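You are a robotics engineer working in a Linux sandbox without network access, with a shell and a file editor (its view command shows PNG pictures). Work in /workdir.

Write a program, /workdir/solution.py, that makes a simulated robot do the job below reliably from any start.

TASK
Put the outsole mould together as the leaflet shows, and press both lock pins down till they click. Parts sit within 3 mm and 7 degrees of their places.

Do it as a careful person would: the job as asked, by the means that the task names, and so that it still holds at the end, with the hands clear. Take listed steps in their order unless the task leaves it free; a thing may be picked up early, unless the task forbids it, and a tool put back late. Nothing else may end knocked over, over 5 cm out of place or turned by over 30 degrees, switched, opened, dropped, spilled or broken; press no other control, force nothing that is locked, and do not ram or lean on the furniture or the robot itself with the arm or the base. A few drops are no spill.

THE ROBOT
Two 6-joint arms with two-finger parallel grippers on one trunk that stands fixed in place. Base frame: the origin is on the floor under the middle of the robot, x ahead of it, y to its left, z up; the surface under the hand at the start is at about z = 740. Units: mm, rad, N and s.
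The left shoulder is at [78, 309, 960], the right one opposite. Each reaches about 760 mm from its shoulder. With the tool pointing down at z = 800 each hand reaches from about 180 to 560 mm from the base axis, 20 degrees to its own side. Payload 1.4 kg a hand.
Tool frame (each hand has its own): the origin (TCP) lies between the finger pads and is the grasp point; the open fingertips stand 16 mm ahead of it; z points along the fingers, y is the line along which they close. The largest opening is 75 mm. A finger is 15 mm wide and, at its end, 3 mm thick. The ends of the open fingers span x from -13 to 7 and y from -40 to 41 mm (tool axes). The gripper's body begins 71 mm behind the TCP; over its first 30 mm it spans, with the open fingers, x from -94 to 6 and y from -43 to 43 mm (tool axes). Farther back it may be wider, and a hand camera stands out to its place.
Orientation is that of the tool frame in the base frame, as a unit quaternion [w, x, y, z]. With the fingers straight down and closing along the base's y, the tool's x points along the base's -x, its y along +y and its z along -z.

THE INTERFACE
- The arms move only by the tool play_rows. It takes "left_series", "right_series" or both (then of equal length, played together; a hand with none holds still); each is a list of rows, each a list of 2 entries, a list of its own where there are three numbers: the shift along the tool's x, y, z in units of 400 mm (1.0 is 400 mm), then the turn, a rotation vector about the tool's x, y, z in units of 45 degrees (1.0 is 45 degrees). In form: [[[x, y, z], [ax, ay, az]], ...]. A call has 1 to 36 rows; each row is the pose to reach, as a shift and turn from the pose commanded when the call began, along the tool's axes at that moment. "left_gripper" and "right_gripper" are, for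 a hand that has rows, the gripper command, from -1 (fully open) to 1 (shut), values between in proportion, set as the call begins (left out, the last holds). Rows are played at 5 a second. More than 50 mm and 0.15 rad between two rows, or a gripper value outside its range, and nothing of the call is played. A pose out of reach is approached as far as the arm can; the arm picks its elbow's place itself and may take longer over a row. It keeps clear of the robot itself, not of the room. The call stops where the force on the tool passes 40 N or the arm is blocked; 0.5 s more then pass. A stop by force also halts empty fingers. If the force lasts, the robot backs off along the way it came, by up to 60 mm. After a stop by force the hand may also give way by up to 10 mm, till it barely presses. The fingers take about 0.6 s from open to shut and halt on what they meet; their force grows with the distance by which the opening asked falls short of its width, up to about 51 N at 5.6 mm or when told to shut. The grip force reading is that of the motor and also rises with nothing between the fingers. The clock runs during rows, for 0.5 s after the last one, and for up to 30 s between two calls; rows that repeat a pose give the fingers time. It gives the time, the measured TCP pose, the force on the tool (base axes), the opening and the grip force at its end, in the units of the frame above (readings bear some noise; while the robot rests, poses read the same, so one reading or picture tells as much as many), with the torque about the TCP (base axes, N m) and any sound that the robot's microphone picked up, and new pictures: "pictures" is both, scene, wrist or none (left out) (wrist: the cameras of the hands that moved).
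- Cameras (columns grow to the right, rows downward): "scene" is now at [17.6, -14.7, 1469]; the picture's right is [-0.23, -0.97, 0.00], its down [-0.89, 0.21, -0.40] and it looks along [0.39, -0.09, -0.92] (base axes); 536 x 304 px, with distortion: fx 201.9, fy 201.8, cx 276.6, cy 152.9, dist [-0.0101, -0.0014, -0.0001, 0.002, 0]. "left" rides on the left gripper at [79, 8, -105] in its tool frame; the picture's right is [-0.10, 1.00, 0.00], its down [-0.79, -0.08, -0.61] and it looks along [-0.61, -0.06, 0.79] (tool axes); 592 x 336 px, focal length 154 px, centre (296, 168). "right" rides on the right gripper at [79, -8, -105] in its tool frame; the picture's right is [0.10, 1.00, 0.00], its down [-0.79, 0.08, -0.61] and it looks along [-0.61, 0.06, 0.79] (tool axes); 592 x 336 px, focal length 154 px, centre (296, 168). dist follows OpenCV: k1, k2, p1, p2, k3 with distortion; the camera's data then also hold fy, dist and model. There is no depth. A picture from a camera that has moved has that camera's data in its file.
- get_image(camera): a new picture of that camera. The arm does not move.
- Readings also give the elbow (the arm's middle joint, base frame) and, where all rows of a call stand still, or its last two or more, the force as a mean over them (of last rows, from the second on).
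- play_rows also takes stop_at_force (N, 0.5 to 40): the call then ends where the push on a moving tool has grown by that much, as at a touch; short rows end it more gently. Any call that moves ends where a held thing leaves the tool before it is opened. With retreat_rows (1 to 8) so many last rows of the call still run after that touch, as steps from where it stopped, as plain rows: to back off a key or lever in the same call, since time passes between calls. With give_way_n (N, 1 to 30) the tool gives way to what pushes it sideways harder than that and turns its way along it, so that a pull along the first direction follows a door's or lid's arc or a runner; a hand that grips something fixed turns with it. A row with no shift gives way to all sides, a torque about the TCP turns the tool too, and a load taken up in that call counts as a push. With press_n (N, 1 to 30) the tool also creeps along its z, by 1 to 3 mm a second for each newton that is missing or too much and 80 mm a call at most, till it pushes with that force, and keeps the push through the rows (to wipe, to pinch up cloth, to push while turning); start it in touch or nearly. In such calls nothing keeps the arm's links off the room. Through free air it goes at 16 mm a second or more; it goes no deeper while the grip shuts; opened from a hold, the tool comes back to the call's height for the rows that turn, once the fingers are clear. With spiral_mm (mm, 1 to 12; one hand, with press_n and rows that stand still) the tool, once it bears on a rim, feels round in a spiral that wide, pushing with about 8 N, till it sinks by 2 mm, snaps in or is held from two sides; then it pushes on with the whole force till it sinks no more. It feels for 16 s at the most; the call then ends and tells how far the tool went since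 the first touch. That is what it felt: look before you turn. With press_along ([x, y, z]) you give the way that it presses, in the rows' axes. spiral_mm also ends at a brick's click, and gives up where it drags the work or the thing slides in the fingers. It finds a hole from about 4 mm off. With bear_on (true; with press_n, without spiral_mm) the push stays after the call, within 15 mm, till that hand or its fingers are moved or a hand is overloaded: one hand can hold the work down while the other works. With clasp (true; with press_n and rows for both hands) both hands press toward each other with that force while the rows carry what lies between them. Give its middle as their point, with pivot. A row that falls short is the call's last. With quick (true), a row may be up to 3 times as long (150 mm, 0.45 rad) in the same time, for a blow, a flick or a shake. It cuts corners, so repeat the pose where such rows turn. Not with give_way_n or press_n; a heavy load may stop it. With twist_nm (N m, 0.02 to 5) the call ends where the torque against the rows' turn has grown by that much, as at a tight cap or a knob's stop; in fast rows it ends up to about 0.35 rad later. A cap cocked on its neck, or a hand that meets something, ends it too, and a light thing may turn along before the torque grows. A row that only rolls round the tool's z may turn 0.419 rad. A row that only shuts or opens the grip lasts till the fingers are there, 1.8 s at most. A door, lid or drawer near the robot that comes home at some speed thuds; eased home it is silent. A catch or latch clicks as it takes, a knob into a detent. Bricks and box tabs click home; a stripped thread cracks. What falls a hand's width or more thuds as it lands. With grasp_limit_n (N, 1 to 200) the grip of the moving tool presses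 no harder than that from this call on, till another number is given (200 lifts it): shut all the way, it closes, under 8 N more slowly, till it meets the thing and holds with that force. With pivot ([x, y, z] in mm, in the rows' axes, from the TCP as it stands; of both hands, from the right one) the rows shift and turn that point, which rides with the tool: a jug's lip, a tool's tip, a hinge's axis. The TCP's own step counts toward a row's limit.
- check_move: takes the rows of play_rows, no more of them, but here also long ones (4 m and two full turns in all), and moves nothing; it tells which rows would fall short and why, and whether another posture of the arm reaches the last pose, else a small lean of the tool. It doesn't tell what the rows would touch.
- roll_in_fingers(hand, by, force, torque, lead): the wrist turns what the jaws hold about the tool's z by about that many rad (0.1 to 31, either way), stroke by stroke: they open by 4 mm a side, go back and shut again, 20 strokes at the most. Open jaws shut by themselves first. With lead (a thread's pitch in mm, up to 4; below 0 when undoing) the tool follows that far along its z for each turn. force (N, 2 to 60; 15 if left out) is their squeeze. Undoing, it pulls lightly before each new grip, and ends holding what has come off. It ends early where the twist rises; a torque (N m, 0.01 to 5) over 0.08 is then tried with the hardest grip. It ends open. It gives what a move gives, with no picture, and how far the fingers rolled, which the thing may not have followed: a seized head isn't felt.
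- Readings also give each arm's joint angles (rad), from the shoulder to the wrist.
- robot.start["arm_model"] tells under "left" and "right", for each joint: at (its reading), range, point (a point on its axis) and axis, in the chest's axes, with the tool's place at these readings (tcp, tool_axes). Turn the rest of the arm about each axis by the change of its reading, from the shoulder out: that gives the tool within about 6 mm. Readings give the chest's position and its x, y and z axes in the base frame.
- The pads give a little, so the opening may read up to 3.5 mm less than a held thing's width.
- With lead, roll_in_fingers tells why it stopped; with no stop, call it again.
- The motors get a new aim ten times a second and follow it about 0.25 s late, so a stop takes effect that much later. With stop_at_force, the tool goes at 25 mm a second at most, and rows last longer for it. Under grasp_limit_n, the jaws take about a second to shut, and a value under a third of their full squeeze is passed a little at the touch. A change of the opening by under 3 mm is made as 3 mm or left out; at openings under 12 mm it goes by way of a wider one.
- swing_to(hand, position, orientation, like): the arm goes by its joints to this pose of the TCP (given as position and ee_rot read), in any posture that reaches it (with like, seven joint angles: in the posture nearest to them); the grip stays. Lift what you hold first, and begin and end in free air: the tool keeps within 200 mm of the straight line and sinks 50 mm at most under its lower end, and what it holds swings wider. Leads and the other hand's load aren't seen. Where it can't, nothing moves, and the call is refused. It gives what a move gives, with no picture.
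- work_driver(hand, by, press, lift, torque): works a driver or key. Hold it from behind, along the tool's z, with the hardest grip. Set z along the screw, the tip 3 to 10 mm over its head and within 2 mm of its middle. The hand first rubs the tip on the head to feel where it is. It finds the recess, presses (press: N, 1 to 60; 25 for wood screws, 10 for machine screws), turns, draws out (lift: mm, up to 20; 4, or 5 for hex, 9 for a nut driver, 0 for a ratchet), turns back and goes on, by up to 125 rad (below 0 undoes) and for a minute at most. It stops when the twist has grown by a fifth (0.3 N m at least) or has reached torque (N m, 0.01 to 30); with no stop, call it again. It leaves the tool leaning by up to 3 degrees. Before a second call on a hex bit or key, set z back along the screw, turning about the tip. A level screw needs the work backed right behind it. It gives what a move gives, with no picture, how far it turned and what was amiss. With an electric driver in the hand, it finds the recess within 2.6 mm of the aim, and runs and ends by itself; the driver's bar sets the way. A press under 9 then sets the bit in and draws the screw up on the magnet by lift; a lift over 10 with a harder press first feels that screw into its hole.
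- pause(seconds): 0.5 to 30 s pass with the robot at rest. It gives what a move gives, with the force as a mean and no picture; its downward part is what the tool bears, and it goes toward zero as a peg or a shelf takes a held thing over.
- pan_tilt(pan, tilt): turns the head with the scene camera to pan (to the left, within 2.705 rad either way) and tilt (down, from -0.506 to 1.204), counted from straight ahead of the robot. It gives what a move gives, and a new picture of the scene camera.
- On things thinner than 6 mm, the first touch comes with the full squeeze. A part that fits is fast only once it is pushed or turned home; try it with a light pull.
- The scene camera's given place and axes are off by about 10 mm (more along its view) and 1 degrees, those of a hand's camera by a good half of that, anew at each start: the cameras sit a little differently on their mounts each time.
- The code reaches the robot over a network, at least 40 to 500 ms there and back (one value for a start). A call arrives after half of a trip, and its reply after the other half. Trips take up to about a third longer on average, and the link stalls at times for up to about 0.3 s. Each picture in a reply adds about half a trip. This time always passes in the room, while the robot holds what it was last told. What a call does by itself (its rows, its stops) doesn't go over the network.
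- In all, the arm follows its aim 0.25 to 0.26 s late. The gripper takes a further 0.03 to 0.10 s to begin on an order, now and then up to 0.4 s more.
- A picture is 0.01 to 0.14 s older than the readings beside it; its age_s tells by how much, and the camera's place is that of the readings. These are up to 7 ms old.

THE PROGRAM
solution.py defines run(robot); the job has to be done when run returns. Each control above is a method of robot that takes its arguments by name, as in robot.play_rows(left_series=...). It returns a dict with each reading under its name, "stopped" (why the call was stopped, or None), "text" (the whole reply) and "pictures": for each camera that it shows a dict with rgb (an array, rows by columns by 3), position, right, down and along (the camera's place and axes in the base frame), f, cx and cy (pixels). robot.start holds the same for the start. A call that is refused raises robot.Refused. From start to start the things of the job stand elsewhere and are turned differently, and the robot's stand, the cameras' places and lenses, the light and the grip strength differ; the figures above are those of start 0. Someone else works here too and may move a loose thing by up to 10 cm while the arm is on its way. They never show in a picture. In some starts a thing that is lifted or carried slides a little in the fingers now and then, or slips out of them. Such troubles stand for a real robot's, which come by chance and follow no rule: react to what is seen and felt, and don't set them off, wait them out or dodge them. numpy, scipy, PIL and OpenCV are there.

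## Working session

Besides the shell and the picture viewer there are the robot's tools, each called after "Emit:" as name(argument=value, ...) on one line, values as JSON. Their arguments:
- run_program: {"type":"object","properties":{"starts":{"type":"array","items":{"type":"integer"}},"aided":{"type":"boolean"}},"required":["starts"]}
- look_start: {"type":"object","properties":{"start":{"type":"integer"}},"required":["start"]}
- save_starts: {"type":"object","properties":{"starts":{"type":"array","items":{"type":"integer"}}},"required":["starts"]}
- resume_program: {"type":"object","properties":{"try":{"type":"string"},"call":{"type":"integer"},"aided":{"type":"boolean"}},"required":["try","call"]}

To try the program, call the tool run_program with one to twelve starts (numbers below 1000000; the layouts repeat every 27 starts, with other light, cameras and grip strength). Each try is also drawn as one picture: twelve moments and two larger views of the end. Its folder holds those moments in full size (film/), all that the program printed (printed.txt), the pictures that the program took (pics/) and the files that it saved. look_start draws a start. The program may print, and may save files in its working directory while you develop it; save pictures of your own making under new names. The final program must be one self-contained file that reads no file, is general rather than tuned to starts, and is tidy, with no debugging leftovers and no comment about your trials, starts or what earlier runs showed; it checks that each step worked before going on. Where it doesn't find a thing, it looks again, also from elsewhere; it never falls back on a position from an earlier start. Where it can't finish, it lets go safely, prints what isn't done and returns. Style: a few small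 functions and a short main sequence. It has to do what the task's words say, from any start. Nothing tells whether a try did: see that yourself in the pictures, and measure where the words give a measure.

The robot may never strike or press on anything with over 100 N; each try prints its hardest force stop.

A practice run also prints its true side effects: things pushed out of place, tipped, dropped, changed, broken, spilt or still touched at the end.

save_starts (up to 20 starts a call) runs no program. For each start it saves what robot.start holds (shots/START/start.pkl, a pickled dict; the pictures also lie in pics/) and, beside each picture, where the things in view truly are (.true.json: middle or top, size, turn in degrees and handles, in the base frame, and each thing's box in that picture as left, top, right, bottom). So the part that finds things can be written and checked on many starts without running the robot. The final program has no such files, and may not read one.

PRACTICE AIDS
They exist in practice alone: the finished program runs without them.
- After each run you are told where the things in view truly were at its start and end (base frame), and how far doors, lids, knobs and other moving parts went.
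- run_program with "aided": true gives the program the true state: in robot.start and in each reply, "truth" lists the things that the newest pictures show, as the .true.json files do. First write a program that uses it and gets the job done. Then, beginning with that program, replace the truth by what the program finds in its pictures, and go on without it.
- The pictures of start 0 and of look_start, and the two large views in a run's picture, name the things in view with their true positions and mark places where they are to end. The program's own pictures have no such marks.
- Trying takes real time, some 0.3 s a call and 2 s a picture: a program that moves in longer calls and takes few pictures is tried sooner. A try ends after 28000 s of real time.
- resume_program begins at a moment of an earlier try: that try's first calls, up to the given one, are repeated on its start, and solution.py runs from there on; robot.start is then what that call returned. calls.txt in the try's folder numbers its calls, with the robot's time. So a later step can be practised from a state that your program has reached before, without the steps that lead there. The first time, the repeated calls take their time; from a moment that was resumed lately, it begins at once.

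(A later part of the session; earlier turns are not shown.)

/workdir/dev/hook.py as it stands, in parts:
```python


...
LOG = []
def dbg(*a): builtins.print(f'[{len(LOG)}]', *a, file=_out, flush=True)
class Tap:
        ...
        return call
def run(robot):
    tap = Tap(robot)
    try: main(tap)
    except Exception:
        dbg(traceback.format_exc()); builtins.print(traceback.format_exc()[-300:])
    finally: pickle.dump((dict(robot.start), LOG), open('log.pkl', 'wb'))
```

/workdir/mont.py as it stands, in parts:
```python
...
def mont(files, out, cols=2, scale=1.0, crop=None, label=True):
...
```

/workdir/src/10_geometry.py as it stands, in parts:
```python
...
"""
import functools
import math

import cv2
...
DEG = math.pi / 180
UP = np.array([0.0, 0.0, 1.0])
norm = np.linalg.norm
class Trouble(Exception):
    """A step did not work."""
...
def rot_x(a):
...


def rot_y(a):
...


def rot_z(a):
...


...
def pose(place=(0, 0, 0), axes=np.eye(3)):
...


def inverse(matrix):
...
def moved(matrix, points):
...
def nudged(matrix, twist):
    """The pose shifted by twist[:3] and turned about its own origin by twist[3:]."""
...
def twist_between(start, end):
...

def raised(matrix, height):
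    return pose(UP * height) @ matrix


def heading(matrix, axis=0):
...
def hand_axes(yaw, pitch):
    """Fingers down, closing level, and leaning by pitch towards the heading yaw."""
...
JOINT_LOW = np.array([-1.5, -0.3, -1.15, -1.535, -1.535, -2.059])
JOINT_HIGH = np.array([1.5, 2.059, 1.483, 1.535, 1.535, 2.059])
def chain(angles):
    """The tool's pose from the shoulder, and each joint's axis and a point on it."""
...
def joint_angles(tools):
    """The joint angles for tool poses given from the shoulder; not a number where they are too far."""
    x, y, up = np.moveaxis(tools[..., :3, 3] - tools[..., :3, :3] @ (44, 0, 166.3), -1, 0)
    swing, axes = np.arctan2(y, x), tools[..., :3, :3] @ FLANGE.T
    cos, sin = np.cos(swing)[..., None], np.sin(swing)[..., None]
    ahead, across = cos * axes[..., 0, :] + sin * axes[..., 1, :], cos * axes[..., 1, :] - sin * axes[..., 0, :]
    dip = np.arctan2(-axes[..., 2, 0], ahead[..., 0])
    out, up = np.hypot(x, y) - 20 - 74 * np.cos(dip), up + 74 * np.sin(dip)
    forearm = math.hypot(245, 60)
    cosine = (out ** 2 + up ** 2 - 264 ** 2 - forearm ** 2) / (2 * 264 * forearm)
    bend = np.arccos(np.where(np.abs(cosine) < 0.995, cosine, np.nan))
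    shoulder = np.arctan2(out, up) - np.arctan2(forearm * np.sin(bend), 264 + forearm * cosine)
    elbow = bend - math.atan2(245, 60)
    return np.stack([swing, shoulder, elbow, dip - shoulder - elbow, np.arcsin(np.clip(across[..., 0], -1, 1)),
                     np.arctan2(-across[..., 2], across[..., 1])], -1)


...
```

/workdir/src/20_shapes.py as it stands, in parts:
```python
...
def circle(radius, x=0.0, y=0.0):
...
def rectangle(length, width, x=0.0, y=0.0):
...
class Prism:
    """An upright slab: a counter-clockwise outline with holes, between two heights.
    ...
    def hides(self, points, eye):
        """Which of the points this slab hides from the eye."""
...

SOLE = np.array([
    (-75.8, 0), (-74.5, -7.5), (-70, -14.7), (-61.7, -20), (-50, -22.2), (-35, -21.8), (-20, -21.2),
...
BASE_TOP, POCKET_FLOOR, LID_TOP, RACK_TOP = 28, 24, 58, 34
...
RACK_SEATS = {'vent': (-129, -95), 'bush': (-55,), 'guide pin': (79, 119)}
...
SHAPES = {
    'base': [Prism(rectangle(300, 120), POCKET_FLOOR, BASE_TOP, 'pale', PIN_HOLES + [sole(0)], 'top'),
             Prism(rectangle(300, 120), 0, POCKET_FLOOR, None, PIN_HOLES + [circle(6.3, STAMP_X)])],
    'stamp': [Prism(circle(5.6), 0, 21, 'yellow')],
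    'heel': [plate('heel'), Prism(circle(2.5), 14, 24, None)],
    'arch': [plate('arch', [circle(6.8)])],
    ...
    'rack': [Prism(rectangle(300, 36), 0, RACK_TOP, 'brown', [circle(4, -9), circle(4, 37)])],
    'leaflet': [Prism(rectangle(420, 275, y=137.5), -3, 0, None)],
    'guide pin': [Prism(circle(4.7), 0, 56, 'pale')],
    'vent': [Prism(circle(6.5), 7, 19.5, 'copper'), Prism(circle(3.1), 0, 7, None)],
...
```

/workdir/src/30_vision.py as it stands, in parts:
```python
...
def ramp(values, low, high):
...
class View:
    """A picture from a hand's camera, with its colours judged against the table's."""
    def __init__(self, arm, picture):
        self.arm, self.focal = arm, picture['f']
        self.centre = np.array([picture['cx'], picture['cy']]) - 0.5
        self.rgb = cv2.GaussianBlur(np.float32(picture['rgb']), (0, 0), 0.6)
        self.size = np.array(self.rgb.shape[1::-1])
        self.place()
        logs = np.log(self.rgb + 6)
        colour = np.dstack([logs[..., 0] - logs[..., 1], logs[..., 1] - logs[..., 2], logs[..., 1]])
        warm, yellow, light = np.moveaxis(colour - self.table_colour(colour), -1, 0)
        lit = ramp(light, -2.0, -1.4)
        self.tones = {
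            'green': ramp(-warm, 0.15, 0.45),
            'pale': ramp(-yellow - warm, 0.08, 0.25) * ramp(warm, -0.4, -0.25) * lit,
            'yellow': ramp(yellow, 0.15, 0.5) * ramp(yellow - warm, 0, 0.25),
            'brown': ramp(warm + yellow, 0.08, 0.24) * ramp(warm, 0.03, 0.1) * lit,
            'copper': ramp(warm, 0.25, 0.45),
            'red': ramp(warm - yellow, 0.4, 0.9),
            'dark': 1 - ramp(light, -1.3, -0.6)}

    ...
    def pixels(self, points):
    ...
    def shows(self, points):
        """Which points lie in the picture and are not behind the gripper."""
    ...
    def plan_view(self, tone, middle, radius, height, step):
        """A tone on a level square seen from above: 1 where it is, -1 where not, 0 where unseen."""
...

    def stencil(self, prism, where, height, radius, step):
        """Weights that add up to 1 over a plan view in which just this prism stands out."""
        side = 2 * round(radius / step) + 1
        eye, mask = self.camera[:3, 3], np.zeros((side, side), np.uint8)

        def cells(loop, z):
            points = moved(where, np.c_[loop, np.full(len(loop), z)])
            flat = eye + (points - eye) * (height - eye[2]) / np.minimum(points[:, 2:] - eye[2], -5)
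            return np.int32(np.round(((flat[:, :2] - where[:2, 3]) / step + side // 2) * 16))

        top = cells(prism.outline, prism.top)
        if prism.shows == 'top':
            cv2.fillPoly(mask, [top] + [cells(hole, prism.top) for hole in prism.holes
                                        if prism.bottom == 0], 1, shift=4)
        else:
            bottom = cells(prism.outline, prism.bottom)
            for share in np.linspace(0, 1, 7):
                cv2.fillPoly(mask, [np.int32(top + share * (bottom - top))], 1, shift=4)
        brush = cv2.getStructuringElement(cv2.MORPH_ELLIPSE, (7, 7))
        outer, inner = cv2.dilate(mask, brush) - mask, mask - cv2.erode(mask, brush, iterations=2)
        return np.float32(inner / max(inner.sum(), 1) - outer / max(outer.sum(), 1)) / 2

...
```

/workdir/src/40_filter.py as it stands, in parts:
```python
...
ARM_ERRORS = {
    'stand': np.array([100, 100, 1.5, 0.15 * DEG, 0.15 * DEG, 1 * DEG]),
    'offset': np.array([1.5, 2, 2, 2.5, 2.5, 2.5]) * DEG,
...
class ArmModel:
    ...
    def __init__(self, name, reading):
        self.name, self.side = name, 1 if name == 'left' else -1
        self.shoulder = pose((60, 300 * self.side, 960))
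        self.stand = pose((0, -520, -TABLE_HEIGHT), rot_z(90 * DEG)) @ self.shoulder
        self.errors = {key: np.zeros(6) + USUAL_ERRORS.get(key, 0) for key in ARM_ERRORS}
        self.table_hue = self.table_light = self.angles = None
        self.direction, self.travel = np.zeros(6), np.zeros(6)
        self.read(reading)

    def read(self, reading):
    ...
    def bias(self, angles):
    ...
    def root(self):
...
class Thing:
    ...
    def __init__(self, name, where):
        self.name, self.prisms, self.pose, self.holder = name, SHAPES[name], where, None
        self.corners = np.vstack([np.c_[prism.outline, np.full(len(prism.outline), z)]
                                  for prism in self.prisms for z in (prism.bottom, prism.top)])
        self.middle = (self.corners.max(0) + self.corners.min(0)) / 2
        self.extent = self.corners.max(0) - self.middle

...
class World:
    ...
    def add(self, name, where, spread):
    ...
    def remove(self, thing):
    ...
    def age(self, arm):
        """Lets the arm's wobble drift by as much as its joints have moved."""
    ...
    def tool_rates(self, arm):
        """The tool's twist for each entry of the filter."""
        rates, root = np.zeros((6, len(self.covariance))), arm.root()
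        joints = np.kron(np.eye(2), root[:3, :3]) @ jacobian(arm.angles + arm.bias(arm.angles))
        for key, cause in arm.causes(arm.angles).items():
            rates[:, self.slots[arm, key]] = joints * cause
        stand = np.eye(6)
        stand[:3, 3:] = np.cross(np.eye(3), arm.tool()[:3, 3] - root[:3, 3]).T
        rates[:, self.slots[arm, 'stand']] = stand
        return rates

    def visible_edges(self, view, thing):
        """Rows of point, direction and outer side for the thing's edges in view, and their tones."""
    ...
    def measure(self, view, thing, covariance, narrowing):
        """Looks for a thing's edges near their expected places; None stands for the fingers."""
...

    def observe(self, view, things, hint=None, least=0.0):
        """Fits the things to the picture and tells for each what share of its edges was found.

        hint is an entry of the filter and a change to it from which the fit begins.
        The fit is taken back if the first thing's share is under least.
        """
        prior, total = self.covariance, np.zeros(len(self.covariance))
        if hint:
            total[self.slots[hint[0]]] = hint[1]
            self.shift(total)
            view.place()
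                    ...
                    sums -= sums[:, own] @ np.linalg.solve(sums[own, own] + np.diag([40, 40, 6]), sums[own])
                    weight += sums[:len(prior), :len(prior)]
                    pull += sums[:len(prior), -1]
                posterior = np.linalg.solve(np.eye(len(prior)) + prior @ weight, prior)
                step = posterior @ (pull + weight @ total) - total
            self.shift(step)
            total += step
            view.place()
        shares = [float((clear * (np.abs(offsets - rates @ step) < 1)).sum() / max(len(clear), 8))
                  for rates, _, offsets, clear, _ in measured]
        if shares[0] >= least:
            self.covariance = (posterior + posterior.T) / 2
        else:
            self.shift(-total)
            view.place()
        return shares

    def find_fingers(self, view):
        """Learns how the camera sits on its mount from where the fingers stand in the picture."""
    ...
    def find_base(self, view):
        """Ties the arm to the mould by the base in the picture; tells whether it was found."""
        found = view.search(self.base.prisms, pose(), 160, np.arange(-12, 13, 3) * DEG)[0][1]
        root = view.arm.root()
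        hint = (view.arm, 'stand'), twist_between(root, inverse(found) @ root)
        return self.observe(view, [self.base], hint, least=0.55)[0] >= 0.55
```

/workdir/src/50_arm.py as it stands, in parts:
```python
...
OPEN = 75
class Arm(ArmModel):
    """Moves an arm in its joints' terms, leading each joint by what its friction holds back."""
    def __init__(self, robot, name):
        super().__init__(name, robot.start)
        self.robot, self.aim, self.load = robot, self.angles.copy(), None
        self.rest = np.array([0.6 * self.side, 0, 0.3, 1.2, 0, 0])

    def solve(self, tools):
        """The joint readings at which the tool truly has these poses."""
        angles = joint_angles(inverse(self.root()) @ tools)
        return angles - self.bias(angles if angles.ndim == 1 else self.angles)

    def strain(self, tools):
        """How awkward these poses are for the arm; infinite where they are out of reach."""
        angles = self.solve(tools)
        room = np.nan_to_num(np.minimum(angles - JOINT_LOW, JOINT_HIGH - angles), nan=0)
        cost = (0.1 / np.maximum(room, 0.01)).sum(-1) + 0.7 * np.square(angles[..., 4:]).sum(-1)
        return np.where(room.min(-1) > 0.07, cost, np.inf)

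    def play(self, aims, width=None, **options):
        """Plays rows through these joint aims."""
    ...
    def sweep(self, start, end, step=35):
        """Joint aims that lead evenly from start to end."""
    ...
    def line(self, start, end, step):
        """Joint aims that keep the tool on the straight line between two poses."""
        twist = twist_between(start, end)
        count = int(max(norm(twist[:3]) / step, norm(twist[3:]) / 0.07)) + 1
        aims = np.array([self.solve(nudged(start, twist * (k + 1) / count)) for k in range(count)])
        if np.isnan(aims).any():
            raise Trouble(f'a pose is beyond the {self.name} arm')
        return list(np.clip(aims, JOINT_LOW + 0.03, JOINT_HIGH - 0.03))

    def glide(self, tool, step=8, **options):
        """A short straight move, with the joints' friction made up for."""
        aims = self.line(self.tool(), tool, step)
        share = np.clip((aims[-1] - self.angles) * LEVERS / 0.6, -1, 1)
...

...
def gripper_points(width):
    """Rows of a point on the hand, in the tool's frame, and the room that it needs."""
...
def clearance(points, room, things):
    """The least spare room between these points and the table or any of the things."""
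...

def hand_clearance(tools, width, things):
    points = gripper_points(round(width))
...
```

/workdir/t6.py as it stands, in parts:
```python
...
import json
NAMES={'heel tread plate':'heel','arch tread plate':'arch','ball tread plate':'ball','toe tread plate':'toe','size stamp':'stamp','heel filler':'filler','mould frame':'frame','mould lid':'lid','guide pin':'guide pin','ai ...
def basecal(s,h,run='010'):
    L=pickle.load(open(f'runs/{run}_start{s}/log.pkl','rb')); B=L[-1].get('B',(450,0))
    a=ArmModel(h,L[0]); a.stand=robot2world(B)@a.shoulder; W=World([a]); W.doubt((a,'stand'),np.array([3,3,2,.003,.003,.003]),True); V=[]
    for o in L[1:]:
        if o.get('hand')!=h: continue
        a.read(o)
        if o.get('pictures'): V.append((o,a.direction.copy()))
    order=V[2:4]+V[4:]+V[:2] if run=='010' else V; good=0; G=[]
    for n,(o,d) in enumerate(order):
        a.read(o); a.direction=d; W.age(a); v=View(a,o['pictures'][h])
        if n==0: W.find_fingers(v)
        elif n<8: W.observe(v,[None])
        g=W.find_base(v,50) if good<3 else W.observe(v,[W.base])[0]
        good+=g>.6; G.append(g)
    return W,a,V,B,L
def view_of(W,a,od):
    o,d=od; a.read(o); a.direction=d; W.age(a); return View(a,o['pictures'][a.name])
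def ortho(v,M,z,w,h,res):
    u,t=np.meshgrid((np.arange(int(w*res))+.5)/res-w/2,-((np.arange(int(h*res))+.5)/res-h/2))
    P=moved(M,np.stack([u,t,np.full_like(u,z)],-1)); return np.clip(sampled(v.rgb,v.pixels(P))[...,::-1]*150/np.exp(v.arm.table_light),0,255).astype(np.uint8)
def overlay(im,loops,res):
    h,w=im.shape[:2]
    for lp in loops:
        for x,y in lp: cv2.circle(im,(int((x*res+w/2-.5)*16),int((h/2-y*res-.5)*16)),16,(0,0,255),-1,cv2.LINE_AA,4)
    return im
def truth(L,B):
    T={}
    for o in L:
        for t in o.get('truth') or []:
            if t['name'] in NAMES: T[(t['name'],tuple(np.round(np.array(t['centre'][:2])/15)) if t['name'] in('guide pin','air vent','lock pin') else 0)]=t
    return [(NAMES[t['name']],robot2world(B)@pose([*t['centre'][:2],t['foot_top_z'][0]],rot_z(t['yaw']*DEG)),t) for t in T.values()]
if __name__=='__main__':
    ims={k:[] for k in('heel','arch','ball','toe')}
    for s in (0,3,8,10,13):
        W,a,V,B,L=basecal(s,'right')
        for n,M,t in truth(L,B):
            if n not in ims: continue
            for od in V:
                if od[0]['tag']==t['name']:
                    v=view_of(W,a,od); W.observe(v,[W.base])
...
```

```bash
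cd /workdir && python3 - <<'E'
p='src/10_geometry.py'; s=open(p).read()
s=s.replace("bend = np.arccos(np.where(np.abs(cosine) < 0.995, cosine, np.nan))","bend = np.arccos(np.clip(cosine, -1, 1))")
s=s.replace('given from the shoulder; not a number where they are too far."""','given from the shoulder; the arm is stretched if they are too far."""')
open(p,'w').write(s)

p='src/20_shapes.py'; s=open(p).read()
s=s.replace("""    'leaflet': [Prism(rectangle(420, 275, y=137.5), -3, 0, None)],
""","""    'leaflet foot': [Prism(rectangle(365, 30, y=15), 0, 0.1, 'paper', shows='top')],
    'leaflet': [Prism(rectangle(390, 290, y=145), -20, 0, None)],
    'next workplace': [Prism(rectangle(200, 600), 0, 45, None)],
""")
s+='''ROUND = ('stamp', 'filler', 'guide pin', 'vent', 'bush', 'lock pin')


def rests(name):
    """The ways in which a part may lie on the table, with its most telling prism over the origin."""
    prisms = SHAPES[name]
    radius = prisms[0].outline[0, 0]
    lying = pose((-(prisms[0].bottom + prisms[0].top) / 2, 0, radius), rot_y(90 * DEG))
    return [pose()] * (name not in ('lock pin',)) + [lying] * (name in ROUND and name != 'filler')
'''
open(p,'w').write(s)

p='src/30_vision.py'; s=open(p).read()
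s=s.replace("""            'yellow': ramp(""","""            'paper': ramp(-yellow - warm, 0.04, 0.12) * ramp(light, -0.5, -0.25),
            'yellow': ramp(""")
a=s.index("    def stencil(")
s=s[:a]+'''    def shadow(self, points, height):
        """Where the points appear in a plan view at this height."""
        eye = self.camera[:3, 3]
        return (eye + (points - eye) * (height - eye[2]) / np.minimum(points[:, 2:] - eye[2], -5))[:, :2]

    def stencil(self, prism, where, spot, radius, step):
        """Weights that add up to 1 over a plan view about the spot in which just this prism stands out."""
        side = 2 * round(radius / step) + 1
        mask = np.zeros((side, side), np.uint8)

        def cells(loop, z):
            flat = self.shadow(moved(where, np.c_[loop, np.full(len(loop), z)]), spot[2])
            return np.int32(np.round(((flat - spot[:2]) / step + side // 2) * 16))

        loops = [cells(prism.outline, prism.top)]
        if prism.shows == 'silhouette':
            loops = [cv2.convexHull(np.vstack(loops + [cells(prism.outline, prism.bottom)]))]
        elif prism.bottom == 0:
            loops += [cells(hole, prism.top) for hole in prism.holes]
        cv2.fillPoly(mask, loops, 1, shift=4)
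        brush = cv2.getStructuringElement(cv2.MORPH_ELLIPSE, (7, 7))
        outer, inner = cv2.dilate(mask, brush) - mask, mask - cv2.erode(mask, brush, iterations=2)
        return np.float32(inner / max(inner.sum(), 1) - outer / max(outer.sum(), 1)) / 2

    def search(self, name, guess, spot, radius, turns):
        """The best match for each turn of a guess about a spot, shifted within a radius; best first."""
        prisms = [prism for prism in SHAPES[name] if prism.tone]
        corners = moved(guess, corner_points(prisms))
        spot = np.array([*spot[:2], moved(guess, UP * prisms[0].top)[2]])
        margin = norm(self.shadow(corners, spot[2]) - spot[:2], axis=1).max() * 1.1 + 12
        step = 2.0 if margin > 120 else 1.0
        margin = round(min(margin, 220) / step) * step
        views = [self.plan_view(prism.tone, spot, radius + margin, spot[2], step) for prism in prisms]
        found = []
        for turn in turns:
            where = pose(spot, rot_z(turn)) @ pose(-spot) @ guess
            scores = sum(share * cv2.matchTemplate(view, self.stencil(prism, where, spot, margin, step), cv2.TM_CCORR)
                         for share, prism, view in zip((1,) if len(prisms) == 1 else (0.7, 0.3), prisms, views))
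            _, score, _, cell = cv2.minMaxLoc(scores)
            found.append((score, pose([*(np.array(cell) - len(scores) // 2) * step, 0]) @ where))
        return sorted(found, key=lambda match: -match[0])

    def blobs(self, tone, known):
        """Area and middle of the patches of a tone on the table that the known things do not explain."""
        plan = np.uint8(self.plan_view(tone, (0, 0), 500, 8, 2) > 0.1)
        for thing in known:
            hull = np.int32(cv2.convexHull(np.float32(self.shadow(moved(thing.where(), thing.corners), 8) / 2 + 250)))
            cv2.fillPoly(plan, [hull], 0)
            cv2.polylines(plan, [hull], True, 0, 7)
        _, _, stats, middles = cv2.connectedComponentsWithStats(plan)
        return [(4 * area, middle) for area, middle in zip(stats[1:, 4], 2 * middles[1:] - 500)
                if area > 10 and abs(middle[1]) < 275]
'''
open(p,'w').write(s)

p='src/20_shapes.py'; s=open(p).read()
s=s.replace('''SOLE = np.array([''','''def corner_points(prisms):
    return np.vstack([np.c_[prism.outline, np.full(len(prism.outline), z)]
                      for prism in prisms for z in (prism.bottom, prism.top)])


SOLE = np.array([''')
open(p,'w').write(s)

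p='src/40_filter.py'; s=open(p).read()
s=s.replace('''        self.corners = np.vstack([np.c_[prism.outline, np.full(len(prism.outline), z)]
                                  for prism in self.prisms for z in (prism.bottom, prism.top)])
''','''        self.corners = corner_points(self.prisms)
''')
s=s.replace("np.array([100, 100, 1.5,","np.array([100, 100, 2.5,")
s=s.replace("found = view.search(self.base.prisms, pose(), 160, np.arange(-12, 13, 3) * DEG)[0][1]","found = view.search('base', pose(), (0, 0), 160, np.arange(-12, 13, 3) * DEG)[0][1]")
s=s.replace('''        stand = np.eye(6)
        stand[:3, 3:] = np.cross(np.eye(3), arm.tool()[:3, 3] - root[:3, 3]).T
        rates[:, self.slots[arm, 'stand']] = stand
        return rates
''','''        rates[:, self.slots[arm, 'stand']] = carried_twist(root, arm.tool())
        return rates

    def hand_over(self, thing, arm):
        """Counts a thing's pose from this arm's tool from now on, or from the mould if arm is None."""
        tool, where, slot = (arm or thing.holder).tool(), thing.where(), self.slots[thing]
        rates = carried_twist(tool, where) @ self.tool_rates(arm or thing.holder)
        turn, change = np.kron(np.eye(2), tool[:3, :3]), np.eye(len(self.covariance))
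        change[slot] = turn.T @ (change[slot] - rates) if arm else turn @ change[slot] + rates
        self.covariance = change @ self.covariance @ change.T
        (arm or thing.holder).load = thing if arm else None
        thing.holder, thing.pose = arm, inverse(tool) @ where if arm else where
''')
s=s.replace('''        shares = [float((clear * (np.abs(offsets - rates @ step) < 1)).sum() / max(len(clear), 8))
                  for rates, _, offsets, clear, _ in measured]
''','''        shares = [float((clear * (np.abs(offsets - rates @ step) < 1)).mean()) if len(clear) > 5 else -1
                  for rates, _, offsets, clear, _ in measured]
''').replace("hint=None, least=0.0)","hint=None, least=-1)").replace("what share of its edges was found.\n","what share of its edges was found (-1: unseen).\n")
s=s.replace("self.table_hue = self.table_light = self.angles = None","self.table_hue = self.table_light = self.angles = self.load = None")
open(p,'w').write(s)

p='src/10_geometry.py'; s=open(p).read()
s=s.replace('''def raised(''','''def carried_twist(frame, other):
    """The matrix that gives the twist of another frame which rides on the first."""
    matrix = np.eye(6)
    matrix[:3, 3:] = np.cross(np.eye(3), other[:3, 3] - frame[:3, 3]).T
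    return matrix


def raised(''')
open(p,'w').write(s)

p='src/50_arm.py'; s=open(p).read()
s=s.replace("self.robot, self.aim, self.load = robot, self.angles.copy(), None","self.robot, self.aim = robot, self.angles.copy()")
s=s.replace("room = np.nan_to_num(np.minimum(angles - JOINT_LOW, JOINT_HIGH - angles), nan=0)","room = np.minimum(angles - JOINT_LOW, JOINT_HIGH - angles)")
s=s.replace('''        return angles - self.bias(angles if angles.ndim == 1 else self.angles)
''','''        return angles - self.bias(angles if angles.ndim == 1 else self.angles)

    def nearest(self, tool):
        return np.clip(self.solve(tool), JOINT_LOW + 0.03, JOINT_HIGH - 0.03)
''')
a=s.index("        aims = np.array([self.solve(nudged"); b=s.index("    def glide")
s=s[:a]+'''        return [self.nearest(nudged(start, twist * (k + 1) / count)) for k in range(count)]

'''+s[b:]
open(p,'w').write(s)
E
cat > src/60_cell.py <<'E'


# ---------------------------------------------------------------- looking and finding

LOOSE = {'green': ['heel', 'arch', 'ball', 'toe'], 'pale': ['frame', 'lid'], 'brown': ['rack', 'filler'],
         'yellow': ['stamp'], 'red': ['lock pin', 'lock pin']}
SURVEY = [(0, -150), (250, -130), (380, -50), (280, 110), (60, 90),
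          (-200, -130), (-400, -130), (-380, 100), (-200, 110)]
ON_TABLE = np.array([3, 3, 0.2, 0.003, 0.003, 0.08])


class Cell(World):
    """The robot at the table: it travels, looks and finds the parts."""

    def __init__(self, robot):
        super().__init__([Arm(robot, 'right'), Arm(robot, 'left')])
        self.arm, self.eyes, self.leads = self.arms[0], [], []
        self.missing = [name for names in LOOSE.values() for name in names]
        self.add('next workplace', pose((-645, 0, 0)), np.zeros(6))

    def named(self, name):
        return [thing for thing in self.things if thing.name == name]

    def standing(self, but=None):
        return [thing for thing in self.things if not thing.holder and thing is not but]

    def path_clearance(self, arm, path, width):
        tools = [arm.root() @ chain(angles + arm.bias(arm.angles))[0] for angles in path]
        least = min(hand_clearance(tools, {width, arm.width}, self.standing()), min(tool[2, 3] for tool in tools) - 50)
        if arm.load:
            points = np.array([moved(tool @ arm.load.pose, arm.load.corners[::3]) for tool in tools])
            least = min(least, clearance(points, np.array(3), self.standing()))
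        return least

    def travel(self, arm, tool, width=None):
        """Goes up, across and down to a pose, no higher than is needed to keep clear of everything."""
        if arm is not self.arm:
            self.park(self.arm)
            self.arm = arm
        start, routes = arm.tool(), []
        for height, pull in itertools.product((0, 20, 45, 75, 110, 150), (0, 0.3, 0.7)):
            level = max(start[2, 3], tool[2, 3]) + height
            above = [raised(end, level - end[2, 3]) for end in (start, tool)]
            first, last = (arm.nearest(end) for end in above)
            middle = (first + last) / 2
            middle[1:4] += pull * (arm.rest - middle)[1:4]
            path = [first] + arm.sweep(first, middle, 12) + arm.sweep(middle, last, 12)
            routes.append((self.path_clearance(arm, path, width or arm.width), above, first, middle, last))
            if routes[-1][0] > 12:
                break
        room, above, first, middle, last = max(routes, key=lambda route: route[0])
        if room < 0:
            raise Trouble(f'the {arm.name} hand has no free way')
        aims = arm.sweep(arm.aim, arm.nearest(start)) + arm.line(start, above[0], 20) + [first]
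        aims += arm.sweep(first, middle) + arm.sweep(middle, last) + [last] + arm.line(above[1], tool, 15)
        arm.play(aims, width)

    def park(self, arm):
        if norm(arm.angles - arm.rest) > 0.1:
            self.travel(arm, arm.tool(arm.rest))

    def picture(self, arm):
        reply = arm.play([arm.aim], pictures='wrist')
        self.age(arm)
        return View(arm, reply['pictures'][arm.name])

    def look(self, arm, view=None):
        """Takes a picture and fits to it all that is known and near."""
        view = view or self.picture(arm)
        things = [thing for thing in self.things if thing.prisms[0].tone
                  and norm(thing.where()[:3, 3] - view.camera[:3, 3]) < 300 + 2 * thing.extent[0]]
        view.shares = dict.fromkeys(self.things, -1)
        if things:
            view.shares.update(zip(things, self.observe(view, things)))
        return view

    def look_at(self, point, distance, arms=None):
        """Looks at a point from the best place near this distance, and not from where it did lately."""
        point, options = np.array(point, float), []
        for arm in arms or self.arms:
            outward = math.atan2(*(point - arm.root()[:3, 3])[1::-1])
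            for turn, pitch, farther in itertools.product((0, -25, 25, -55, 55), range(-30, 51, 10), (0, 40, 100, 180)):
                axes = hand_axes(outward + turn * DEG, pitch * DEG)
                eye = point - axes @ (-0.29, 0, 0.956) * (distance + farther)
                tool = pose(eye - axes @ (79, 0, -105), axes)
                again = sum(norm(eye - before) < 60 and norm(point - aim) < 30 for before, aim in self.eyes[-12:])
                cost = farther / 50 + ((pitch + 10) / 35) ** 2 + (arm is not self.arm) + 2 * again
                options.append((cost + arm.strain(tool), arm, tool, eye))
        for cost, arm, tool, eye in sorted(options, key=lambda option: option[0]):
            hidden = any(prism.hides(moved(inverse(thing.pose), [point]), moved(inverse(thing.pose), eye))[0]
                         for thing in self.standing() for prism in thing.prisms
                         if prism.distance(moved(inverse(thing.pose), [point]))[0] > 0)
            if cost < np.inf and not hidden and hand_clearance([tool], {OPEN}, self.standing()) > 12:
                self.eyes.append((eye, point))
                self.travel(arm, tool, OPEN)
                return self.look(arm)
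        raise Trouble('no hand can look there')

    def find_mould(self, arm):
        """Finds the fixed base and learns the arm's errors from a few views of it."""
        for aside in (0, 60, -60):
            self.travel(arm, pose((-40 * arm.side + aside, -100, 240), hand_axes((90 - 15 * arm.side) * DEG, 15 * DEG)))
            view = self.picture(arm)
            if self.find_fingers(view) > 0.5 and self.find_base(view):
                break
        else:
            raise Trouble(f'the {arm.name} camera does not find the base')
        views = []
        for x, y, z, yaw, pitch in ((20, -100, 190, 15, 40), (100, -70, 150, -15, 20), (110, -130, 130, 55, 25),
                                    (40, -110, 120, 0, 30)):
            tool = pose((-arm.side * x, y, z), hand_axes((90 - arm.side * yaw) * DEG, pitch * DEG))
            if arm.strain(tool) < np.inf:
                self.travel(arm, tool)
                views.append(self.picture(arm))
                self.observe(views[-1], [self.base, None])
        return views

    def find_leaflet(self, views):
        matches = [view.search('leaflet foot', pose((0, 140, 0)), (0, 140), 120, np.arange(-24, 25, 2) * DEG)[0]
                   for view in views]
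        score, foot = max(matches, key=lambda match: match[0])
        if score < 0.25:
            raise Trouble('the leaflet is not to be seen')
        self.add('leaflet', foot @ pose(axes=rot_x(75 * DEG)), np.zeros(6))

    def recognise(self, view, names, spot, radius):
        """Adds to the known things the one of these names that fits best near the spot, if any does."""
        guesses = []
        for name in set(names):
            for rest in rests(name):
                turns = [0] if name in ROUND and rest[2, 2] > 0.5 else np.arange(0, 360, 5) * DEG
                matches = view.search(name, pose((*spot[:2], 0)) @ rest, spot, radius, turns)
                for _ in range(2 if len(turns) > 1 else 1):
                    score, where = matches[0]
                    guesses.append((score, name, where))
                    matches = [match for match in matches if norm(twist_between(where, match[1])[3:]) > 0.6]
        fits = []
        for score, name, where in sorted(guesses, key=lambda guess: -guess[0])[:5]:
            thing = self.add(name, where, ON_TABLE)
            fits.append((score + self.observe(view, [thing], least=2)[0], name, where))
            self.remove(thing)
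        quality, name, where = max(fits, key=lambda fit: fit[0])
        if quality > 1.05:
            thing = self.add(name, where, ON_TABLE)
            self.observe(view, [thing])
            return thing

    def stock_rack(self, view, rack):
        """Expects the small parts in the rack's seats, turning it the way that the bush shows."""
        def seat(where, name, x):
            return where @ pose((x, 0, RACK_TOP - (20 if name == 'guide pin' else 7)))

        def bush_score(where):
            guess = seat(where, 'bush', *RACK_SEATS['bush'])
            return view.search('bush', guess, guess[:3, 3], 6, [0])[0][0]

        rack.pose = max((rack.pose, rack.pose @ pose(axes=rot_z(math.pi))), key=bush_score)
        for name, seats in RACK_SEATS.items():
            for x in seats:
                self.add(name, seat(rack.pose, name, x), np.array([2, 2, 0.5, 0.01, 0.01, 0]))

    def follow_blobs(self, view, aim=None):
        """Recognises the missing things that are near enough in this view, and notes the rest for a closer look."""
        for tone, kinds in LOOSE.items():
            for area, spot in sorted(view.blobs(tone, self.standing()), key=lambda blob: -blob[0]):
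                names = [name for name in self.missing if name in kinds
                         and 0.25 < area / cv2.contourArea(np.float32(SHAPES[name][0].outline)) < 12]
                explained = any(prism.distance(moved(inverse(thing.pose), [(*spot, 8)]))[0] < 8
                                for thing in self.standing() for prism in thing.prisms)
                if not names or explained:
                    continue
                large = area > 2500 and tone != 'green'
                near = norm((*spot, 0) - view.camera[:3, 3]) < (380 if large else 230)
                thing = None
                if near or aim is not None and norm(spot - aim) < 25:
                    thing = self.recognise(view, names, spot, 60 if large else 16)
                if thing:
                    self.missing.remove(thing.name)
                    if thing.name == 'rack':
                        self.stock_rack(view, thing)
                elif all(norm(spot - lead['spot']) > 25 for lead in self.leads):
                    self.leads.append({'spot': spot, 'names': names, 'distance': 300 if large else 160, 'looks': 0})

    def survey(self):
        """Looks over the table until no part is missing, twice if need be."""
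        self.leads, spots = [], SURVEY * 2
        while self.missing:
            leads = [lead for lead in self.leads if lead['looks'] < 2 and set(lead['names']) & set(self.missing)
                     and all(norm(lead['spot'] - moved(thing.pose, thing.middle)[:2]) > 25 for thing in self.standing())]
            if leads:
                lead = min(leads, key=lambda lead: 1000 * lead['looks'] + norm(lead['spot'] - self.arm.tool()[:2, 3]))
                lead['looks'] += 1
                spot, distance = lead['spot'], lead['distance']
            elif spots:
                spot, distance = np.array(spots.pop(0)), 280
            else:
                raise Trouble('not found: ' + ', '.join(self.missing))
            try:
                self.follow_blobs(self.look_at((*spot, 12), distance), spot)
            except Trouble:
                continue
E
python3 - <<'E'
p='/workdir/src/10_geometry.py'; s=open(p).read()
s=s.replace("import functools\n","import functools\nimport itertools\n"); open(p,'w').write(s)
p='/workdir/src/50_arm.py'; s=open(p).read()
a=s.index("def hand_clearance")
s=s[:a]+'''def hand_clearance(tools, widths, things):
    points = np.vstack([gripper_points(round(width)) for width in widths])
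    return clearance(np.array([moved(tool, points[:, :3]) for tool in tools]), points[:, 3], things)
'''
open(p,'w').write(s)
p='/workdir/dev/hook.py'; s=open(p).read()
s=s.replace("def run(robot):\n    tap","""NAMES={'heel tread plate':'heel','arch tread plate':'arch','ball tread plate':'ball','toe tread plate':'toe','size stamp':'stamp','heel filler':'filler','mould frame':'frame','mould lid':'lid','guide pin':'guide pin','air vent':'vent','pouring bush':'bush','lock pin':'lock pin'}
TAP=[]
def all_truth():
    for o in [TAP[0].start]+[l[2] for l in LOG]:
        t=o.get('truth') or []
        yield from (t['things'] if isinstance(t,dict) else t)
def base_centre():
    for t in all_truth():
        if t['name']=='pouring bush': return np.array([t['centre'][0]+107,t['centre'][1]-323,740])
def truth_of(thing):
    B=base_centre(); m=moved(thing.where(),thing.middle)
    if B is None: return ''
    c=[(rot_z(90*DEG)@(t['centre']-B),t) for t in all_truth() if NAMES.get(t['name'])==thing.name]
    if thing.name in('guide pin','vent','lock pin') and c:
        k=min(norm(p-m) for p,t in c); c=[x for x in c if norm(x[0]-m)<k+4]
    if not c: return ''
    p,t=c[-1]; return f"true err {np.round(m-p,1)} yaw {t['yaw']+90:.0f} tilt {t['tilt']}"
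def show(thing):
    w=thing.where(); return f"{thing.name} {np.round(w[:3,3],1)} yaw {heading(w)/DEG:.1f} up {np.round(w[:2,2]/DEG,1)} {truth_of(thing)}"
def drawview(world,view,things,scale=2,gain=1.2):
    im=cv2.resize(np.clip(view.rgb[...,::-1]*gain,0,255).astype(np.uint8),None,fx=scale,fy=scale,interpolation=cv2.INTER_CUBIC)
    for t in things:
        rows,tones=world.visible_edges(view,t)
        if t.name=='leaflet':
            for x,y in view.pixels(moved(t.pose,t.corners[len(t.corners)//2:])): cv2.circle(im,(int(x*scale),int(y*scale)),1,(255,0,0),-1)
        if not len(rows): continue
        px=view.pixels(rows[:,0]); r,n,o,c,s=world.measure(view,t,world.covariance,0)
        for (x,y),oo,cc in zip(px,o,c):
            cv2.circle(im,(int(((x+.5)*scale-.5)*16),int(((y+.5)*scale-.5)*16)),12,(0,255,0) if cc>.3 and abs(oo)<1 else (0,0,255),-1,cv2.LINE_AA,4)
    return im
def wrap(cls,name):
    def deco(f):
        old=getattr(cls,name); setattr(cls,name,lambda s,*a,**k:f(old,s,*a,**k))
    return deco
@wrap(Cell,'look')
def _(old,s,arm,*a,**k):
    T=arm.tool(); v=old(s,arm,*a,**k); e=twist_between(T,arm.tool())
    dbg('look',arm.name[0],np.round(arm.tool()[:3,3]),'inn',np.round(e[:3],1),' '.join(f'{t.name[:5]}:{g*100:.0f}' for t,g in v.shares.items() if g>=0))
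    cv2.imwrite(f'o{len(LOG):04d}.jpg',drawview(s,v,s.things)); return v
@wrap(Cell,'recognise')
def _(old,s,view,names,spot,radius):
    o2=s.observe; R=[]
    def obs(v,th,*a,**k): g=o2(v,th,*a,**k); R.append(f'{th[0].name}@{heading(th[0].pose)/DEG:.0f}:{g[0]:.2f}'); return g
    s.observe=obs
    try: t=old(s,view,names,spot,radius)
    finally: del s.observe
    dbg('  recognise',np.round(spot),R[:-1] if t else R,'->',t and show(t)); return t
_init=Trouble.__init__
def _tinit(s,*a): _init(s,*a); dbg('TROUBLE',*a)
Trouble.__init__=_tinit
def run(robot):
    tap""").replace("    try: main(tap)","    TAP.append(tap)\n    try: main(tap)")
open(p,'w').write(s)
E
cat > dev/e4.py <<'E'
def main(robot):
    c=Cell(robot); t0=time.process_time()
    c.park(c.arms[1])
    views=c.find_mould(c.arms[0]); c.find_leaflet(views); dbg(show(c.things[-1]))
    c.find_mould(c.arms[1])
    try: c.survey()
    finally:
        for t in c.things: dbg(show(t))
        dbg(time.process_time()-t0)
E
./mk.sh dev/e4.py
```

```text
(no output)
```

Emit:
run_program(starts=[0,9], aided=true)

```text
start 0: the program ran to its end; ended at 69 s after 28 calls; force stops 0; side effects: none; picture: runs/014_start0/film.png
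truly, at the start (base frame, mm): heel tread plate middle [619.0, -313.0, 752.0], turned -77.0 degrees; arch tread plate middle [495.0, -296.0, 747.0], turned 5.0 degrees; ball tread plate middle [365.0, -392.0, 747.0], turned -114.0 degrees; toe tread plate middle [539.0, -408.0, 747.0], turned -25.0 degrees; heel filler middle [350.0, -244.0, 745.0], turned -94.0 degrees; mould frame middle [404.0, -57.0, 751.0], turned -77.0 degrees; mould lid middle [491.0, 147.0, 755.0], turned 2.0 degrees; guide pin middle [617.0, 235.0, 782.0], turned -90.0 degrees; air vent middle [403.0, 235.0, 776.0], turned -90.0 degrees; guide pin middle [577.0, 235.0, 782.0], turned -90.0 degrees; air vent middle [369.0, 235.0, 776.0], turned -90.0 degrees; pouring bush middle [443.0, 235.0, 779.0], turned -90.0 degrees; lock pin middle [763.0, 113.0, 750.0], turned -56.0 degrees; lock pin middle [678.0, 110.0, 750.0], turned -117.0 degrees; yellow sandal middle [427.0, 495.0, 760.0], turned -5.0 degrees; shoe box right lid wing middle [381.0, 673.0, 741.0], turned to 0.0 degrees (shut 90.0, open 0.0)
truly, at the end (base frame, mm): heel tread plate middle [619.0, -313.0, 752.0], turned -77.0 degrees; arch tread plate middle [495.0, -296.0, 747.0], turned 5.0 degrees; ball tread plate middle [365.0, -392.0, 747.0], turned -114.0 degrees; toe tread plate middle [539.0, -408.0, 747.0], turned -25.0 degrees; size stamp middle [637.0, -228.0, 750.0], turned 179.0 degrees; heel filler middle [350.0, -244.0, 745.0], turned -94.0 degrees; mould frame middle [404.0, -57.0, 751.0], turned -77.0 degrees; mould lid middle [491.0, 147.0, 755.0], turned 2.0 degrees; pouring bush middle [443.0, 235.0, 779.0], turned -90.0 degrees; lock pin middle [763.0, 113.0, 750.0], turned -56.0 degrees; lock pin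 middle [678.0, 110.0, 750.0], turned -117.0 degrees
truly, parts that move: shoe box right lid wing turns from 90 (shut) to 0 (open) degrees: 0 at the start, 0 to 0 on the way, 0 at the end
 call
    try: o = f(**kw)
             ~^^^^^^
           ~~~~~~~~~~~~^^
Refused: row 8 steps farther than a row can; nothing moved

start 9: the program ran to its end; ended at 181 s after 66 calls; force stops 0; side effects: none; picture: runs/014_start9/film.png
truly, at the start (base frame, mm): heel tread plate middle [499.0, -316.0, 752.0], turned -119.0 degrees; arch tread plate middle [626.0, -303.0, 747.0], turned -26.0 degrees; ball tread plate middle [598.0, -213.0, 747.0], turned 155.0 degrees; toe tread plate middle [426.0, -215.0, 747.0], turned -171.0 degrees; heel filler middle [353.0, -169.0, 745.0], turned -159.0 degrees; mould frame middle [407.0, 10.0, 751.0], turned -90.0 degrees; mould lid middle [503.0, 221.0, 755.0], turned 5.0 degrees; guide pin middle [617.0, 335.0, 782.0], turned -90.0 degrees; air vent middle [403.0, 335.0, 776.0], turned -90.0 degrees; guide pin middle [577.0, 335.0, 782.0], turned -90.0 degrees; air vent middle [369.0, 335.0, 776.0], turned -90.0 degrees; pouring bush middle [443.0, 335.0, 779.0], turned -90.0 degrees; lock pin middle [477.0, 102.0, 750.0], turned 8.0 degrees; lock pin middle [324.0, 310.0, 750.0], turned 140.0 degrees; yellow sandal middle [427.0, 595.0, 760.0], turned -5.0 degrees; shoe box lid flap middle [502.0, 680.0, 741.0], turned to 0.0 degrees (shut 90.0, open 0.0)
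truly, at the end (base frame, mm): heel tread plate middle [499.0, -316.0, 752.0], turned -119.0 degrees; arch tread plate middle [626.0, -303.0, 747.0], turned -26.0 degrees; ball tread plate middle [598.0, -213.0, 747.0], turned 155.0 degrees; toe tread plate middle [426.0, -215.0, 747.0], turned -171.0 degrees; size stamp middle [731.0, -176.0, 750.0], turned 34.0 degrees; heel filler middle [353.0, -169.0, 745.0], turned -159.0 degrees; mould frame middle [407.0, 10.0, 751.0], turned -90.0 degrees; mould lid middle [503.0, 221.0, 755.0], turned 5.0 degrees; guide pin middle [617.0, 335.0, 782.0], turned -90.0 degrees; guide pin middle [577.0, 335.0, 782.0], turned -90.0 degrees; pouring bush middle [443.0, 335.0, 779.0], turned -90.0 degrees; lock pin middle [477.0, 102.0, 750.0], turned 8.0 degrees; lock pin middle [324.0, 310.0, 750.0], turned 140.0 degrees; mould leaflet middle [786.0, 87.0, 873.0], turned -97.0 degrees; yellow sandal middle [427.0, 595.0, 760.0], turned -5.0 degrees; shoe box lid flap middle [502.0, 680.0, 741.0], turned to 0.0 degrees (shut 90.0, open 0.0)
truly, parts that move: shoe box lid flap turns from 90 (shut) to 0 (open) degrees: 0 at the start, 0 to 0 on the way, 0 at the end; shoe box right lid wing turns from 90 (shut) to 0 (open) degrees: 0 at the start, 0 to 0 on the way, 0 at the end
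 call
    try: o = f(**kw)
             ~^^^^^^
           ~~~~~~~~~~~~^^
Refused: row 3 steps farther than a row can; nothing moved
```

```bash
cd /workdir && cut -c1-230 runs/014_start9/out.txt | grep -v '^  ' | head -90; grep -A12 Traceback runs/014_start0/out.txt | grep 'line\|arm\.' | cut -c1-150
```

```text
[12] leaflet [-20.  66.   0.] yaw 0.0 up [  0.  -55.3] 
[25] look l [ -24. -173.  174.] inn [-0.3  0.3 -0.2] base:79
[25]   recognise [-212.  -35.] ['lid@95:0.92', 'lid@-85:0.38', 'frame@-90:0.32', 'frame@95:0.34'] -> lid [-212.7  -44.1   -0. ] yaw 94.8 up [-0.   0.1] true err [-3.5  2.9 -0. ] yaw 95 tilt 0
[25]   recognise [  -1. -135.] ['frame@-0:0.99', 'frame@180:0.58'] -> frame [  -0.2 -140.6   -0. ] yaw -0.1 up [ 0. -0.] true err [-2.2  2.1 -0. ] yaw 0 tilt 0
[27] look l [-98. -57.  73.] inn [-0.4 -0.6 -0.9] base:85 lid:90 frame:78
[27]   recognise [-338.   53.] ['rack@90:0.42', 'rack@-90:0.37'] -> None
[27]   recognise [-112.  -79.] ['filler@0:0.44'] -> filler [-110.7  -71.1   -0. ] yaw -0.0 up [-0.  0.] true err [-291.7  125.9   -0. ] yaw -69 tilt 0
[29] look l [-324.   -7.  174.] inn [-0.3 -0.6  0.5] base:81 lid:98
[29]   recognise [-327.   19.] ['rack@90:0.48', 'rack@-90:0.48'] -> None
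[31] look l [-320.  -52.  177.] inn [-0.2 -0.1 -0. ] base:82 lid:96 frame:71
[31]   recognise [-327.   13.] ['rack@90:0.71', 'rack@-90:0.47'] -> rack [-326.5  -48.8   -0. ] yaw 89.9 up [ 0. -0.] 
[33] look l [ 123. -242.   72.] inn [ 0.4 -2.5 -0.3] base:75 frame:95
[35] look l [ 152. -239.   71.] inn [-0.4  1.  -0.1] base:82 frame:96
[38] look r [ 179. -215.   59.] inn [0.5 0.9 0.1] lid:60 frame:100
[40] look r [217. -89.  69.] inn [-0.6 -2.1 -0.4] base:72 lid:71 frame:92
[40]   recognise [330. -50.] ['heel@-35:0.97', 'heel@75:0.31', 'arch@70:0.51', 'arch@-110:0.44', 'toe@-170:0.49'] -> heel [327.5 -48.2  -0. ] yaw -28.6 up [0. 0.] true err [-0.4  3.  -0. ] yaw -29 tilt 0
[40]   recognise [ 226. -117.] ['toe@-85:0.82', 'arch@100:0.32', 'toe@-50:0.54', 'arch@145:0.31', 'ball@100:0.16'] -> toe [ 227.3 -121.5    0. ] yaw -83.1 up [-0. -0.] true err [-0.6  2.5  0. ] yaw -81 tilt 0
[42] look r [222.  51.  75.] inn [-1.  -0.4 -0.2] base:82 lid:77 frame:65
[42]   recognise [224.  53.] ['ball@-115:0.80', 'ball@65:0.49', 'arch@65:0.41', 'arch@-120:0.45'] -> ball [222.6  52.6  -0. ] yaw -114.4 up [-0.  0.] true err [-2.6  4.7 -0. ] yaw 245 tilt 0
[42]   recognise [313.  82.] ['arch@65:0.60', 'arch@-115:0.43'] -> arch [314.4  81.2   0. ] yaw 63.5 up [-0.  0.] true err [-1.8  5.8  0. ] yaw 64 tilt 0
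[44] look r [210.  71. 198.] inn [ 0.4 -0.7  1.1] base:69 lid:79 ball:94 arch:72
[44]   recognise [185. 188.] ['stamp@-119:0.96', 'stamp@-121:0.96', 'stamp@-0:0.93'] -> stamp [182.7 200.8   5.7] yaw -79.5 up [ 12.8 -55.9] true err [-2.9  9.5 -4.3] yaw 124 tilt 0
[47] look l [-324. -199.   58.] inn [ 0.4  1.3 -0.1] base:76 lid:90 frame:71 rack:62 vent:80 vent:88
[47]   recognise [-285. -237.] ['lock pin@50:0.28', 'lock pin@-147:0.24'] -> None
[49] look l [-284. -225.   63.] inn [-0.  -1.1  0.1] lid:83 rack:51 vent:100 vent:100 bush:68
[49]   recognise [-283. -237.] ['lock pin@-128:0.35', 'lock pin@34:0.26'] -> None
[52] look r [ 255. -131.  182.] inn [ 0.7 -0.2  0.1] base:75 frame:99 heel:97 toe:93
[54] look r [373. -77. 179.] inn [0.1 0.1 0.4] base:80 frame:92 heel:97 toe:92
[56] look r [288.  53. 168.] inn [-0.5 -1.  -1.2] base:72 ball:94 arch:89
[56] TROUBLE no hand can look there
[59] look l [-203. -131.  181.] inn [ 0.8  0.2 -1.2] base:87 lid:98 frame:95 rack:70 vent:81 vent:81 bush:96
[61] look l [-396. -132.  177.] inn [-0.8 -0.3  0. ] base:80 lid:96 frame:87 rack:75 vent:89 vent:72 bush:88
[63] look l [-372.   18.  160.] inn [-0.3  0.   0.4] base:88 lid:96 rack:58 guide:18 guide:11
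[65] look l [-300.   63.  133.] inn [-0.8  0.8 -0.4] base:63 lid:85 frame:71 rack:72 guide:11 guide:5
[66] REFUSED play_rows row 3 steps farther than a row can; nothing moved
[66] base [0. 0. 0.] yaw -0.0 up [ 0. -0.] 
[66] next workplace [-645.    0.    0.] yaw 0.0 up [0. 0.] 
[66] leaflet [-20.  66.   0.] yaw 0.0 up [  0.  -55.3] 
[66] lid [-212.9  -44.3   -0.1] yaw 94.8 up [0.1 0.1] true err [-3.7  2.8 -0.1] yaw 95 tilt 0
[66] frame [  -0.3 -140.7    0. ] yaw -0.1 up [-0.   0.1] true err [-2.3  2.1  0. ] yaw 0 tilt 0
[66] filler [-110.8  -71.1   -0. ] yaw -0.0 up [-0.  0.] true err [-291.8  125.9   -0. ] yaw -69 tilt 0
[66] rack [-326.5  -49.4    0.1] yaw 90.0 up [ 0. -0.] 
[66] vent [-326.6 -178.2   26.9] yaw 89.9 up [ 0.1 -0.1] true err [-3.6  2.8  0.7] yaw 0 tilt 0
[66] vent [-326.5 -144.    26.9] yaw 89.9 up [ 0.1 -0.1] true err [-3.5  3.   0.6] yaw 0 tilt 0
[66] bush [-326.4 -103.9   27.1] yaw 89.9 up [0. 0.] true err [-3.4  3.1  0.9] yaw 0 tilt 0
[66] guide pin [-326.9   29.7   13.8] yaw 89.9 up [-0. -0.] true err [-3.9  2.7 -0.2] yaw 0 tilt 0
[66] guide pin [-326.7   70.    13.9] yaw 89.9 up [-0. -0.] true err [-3.7  3.  -0.1] yaw 0 tilt 0
[66] heel [327.1 -48.4   0. ] yaw -28.6 up [-0.  0.] true err [-0.8  2.7  0. ] yaw -29 tilt 0
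[66] toe [ 227.3 -121.3    0. ] yaw -81.7 up [-0. -0.] true err [-0.5  2.7  0. ] yaw -81 tilt 0
[66] ball [223.7  52.1   0. ] yaw -114.6 up [-0.1  0. ] true err [-1.6  4.2  0. ] yaw 245 tilt 0
[66] arch [315.2  80.7  -0. ] yaw 63.0 up [-0.   0.1] true err [-1.   5.3 -0. ] yaw 64 tilt 0
[66] stamp [183.1 200.8   5.7] yaw -79.5 up [ 12.8 -55.9] true err [-2.5  9.6 -4.3] yaw 124 tilt 0
[66] 17.39801496
[66] Traceback (most recent call last):
Refused: row 3 steps farther than a row can; nothing moved

  File "solution.py", line 1153, in run
  File "solution.py", line 1162, in main
  File "solution.py", line 1077, in survey
  File "solution.py", line 973, in look_at
```

```bash
cd /workdir && python3 - <<'E'
from mont import *
R='runs/014_start9/'
mont([R+f'o{n:04d}.jpg' for n in (25,27,44,49)],'v/a.png',2,0.7)
E
```

```text
(no output)
```

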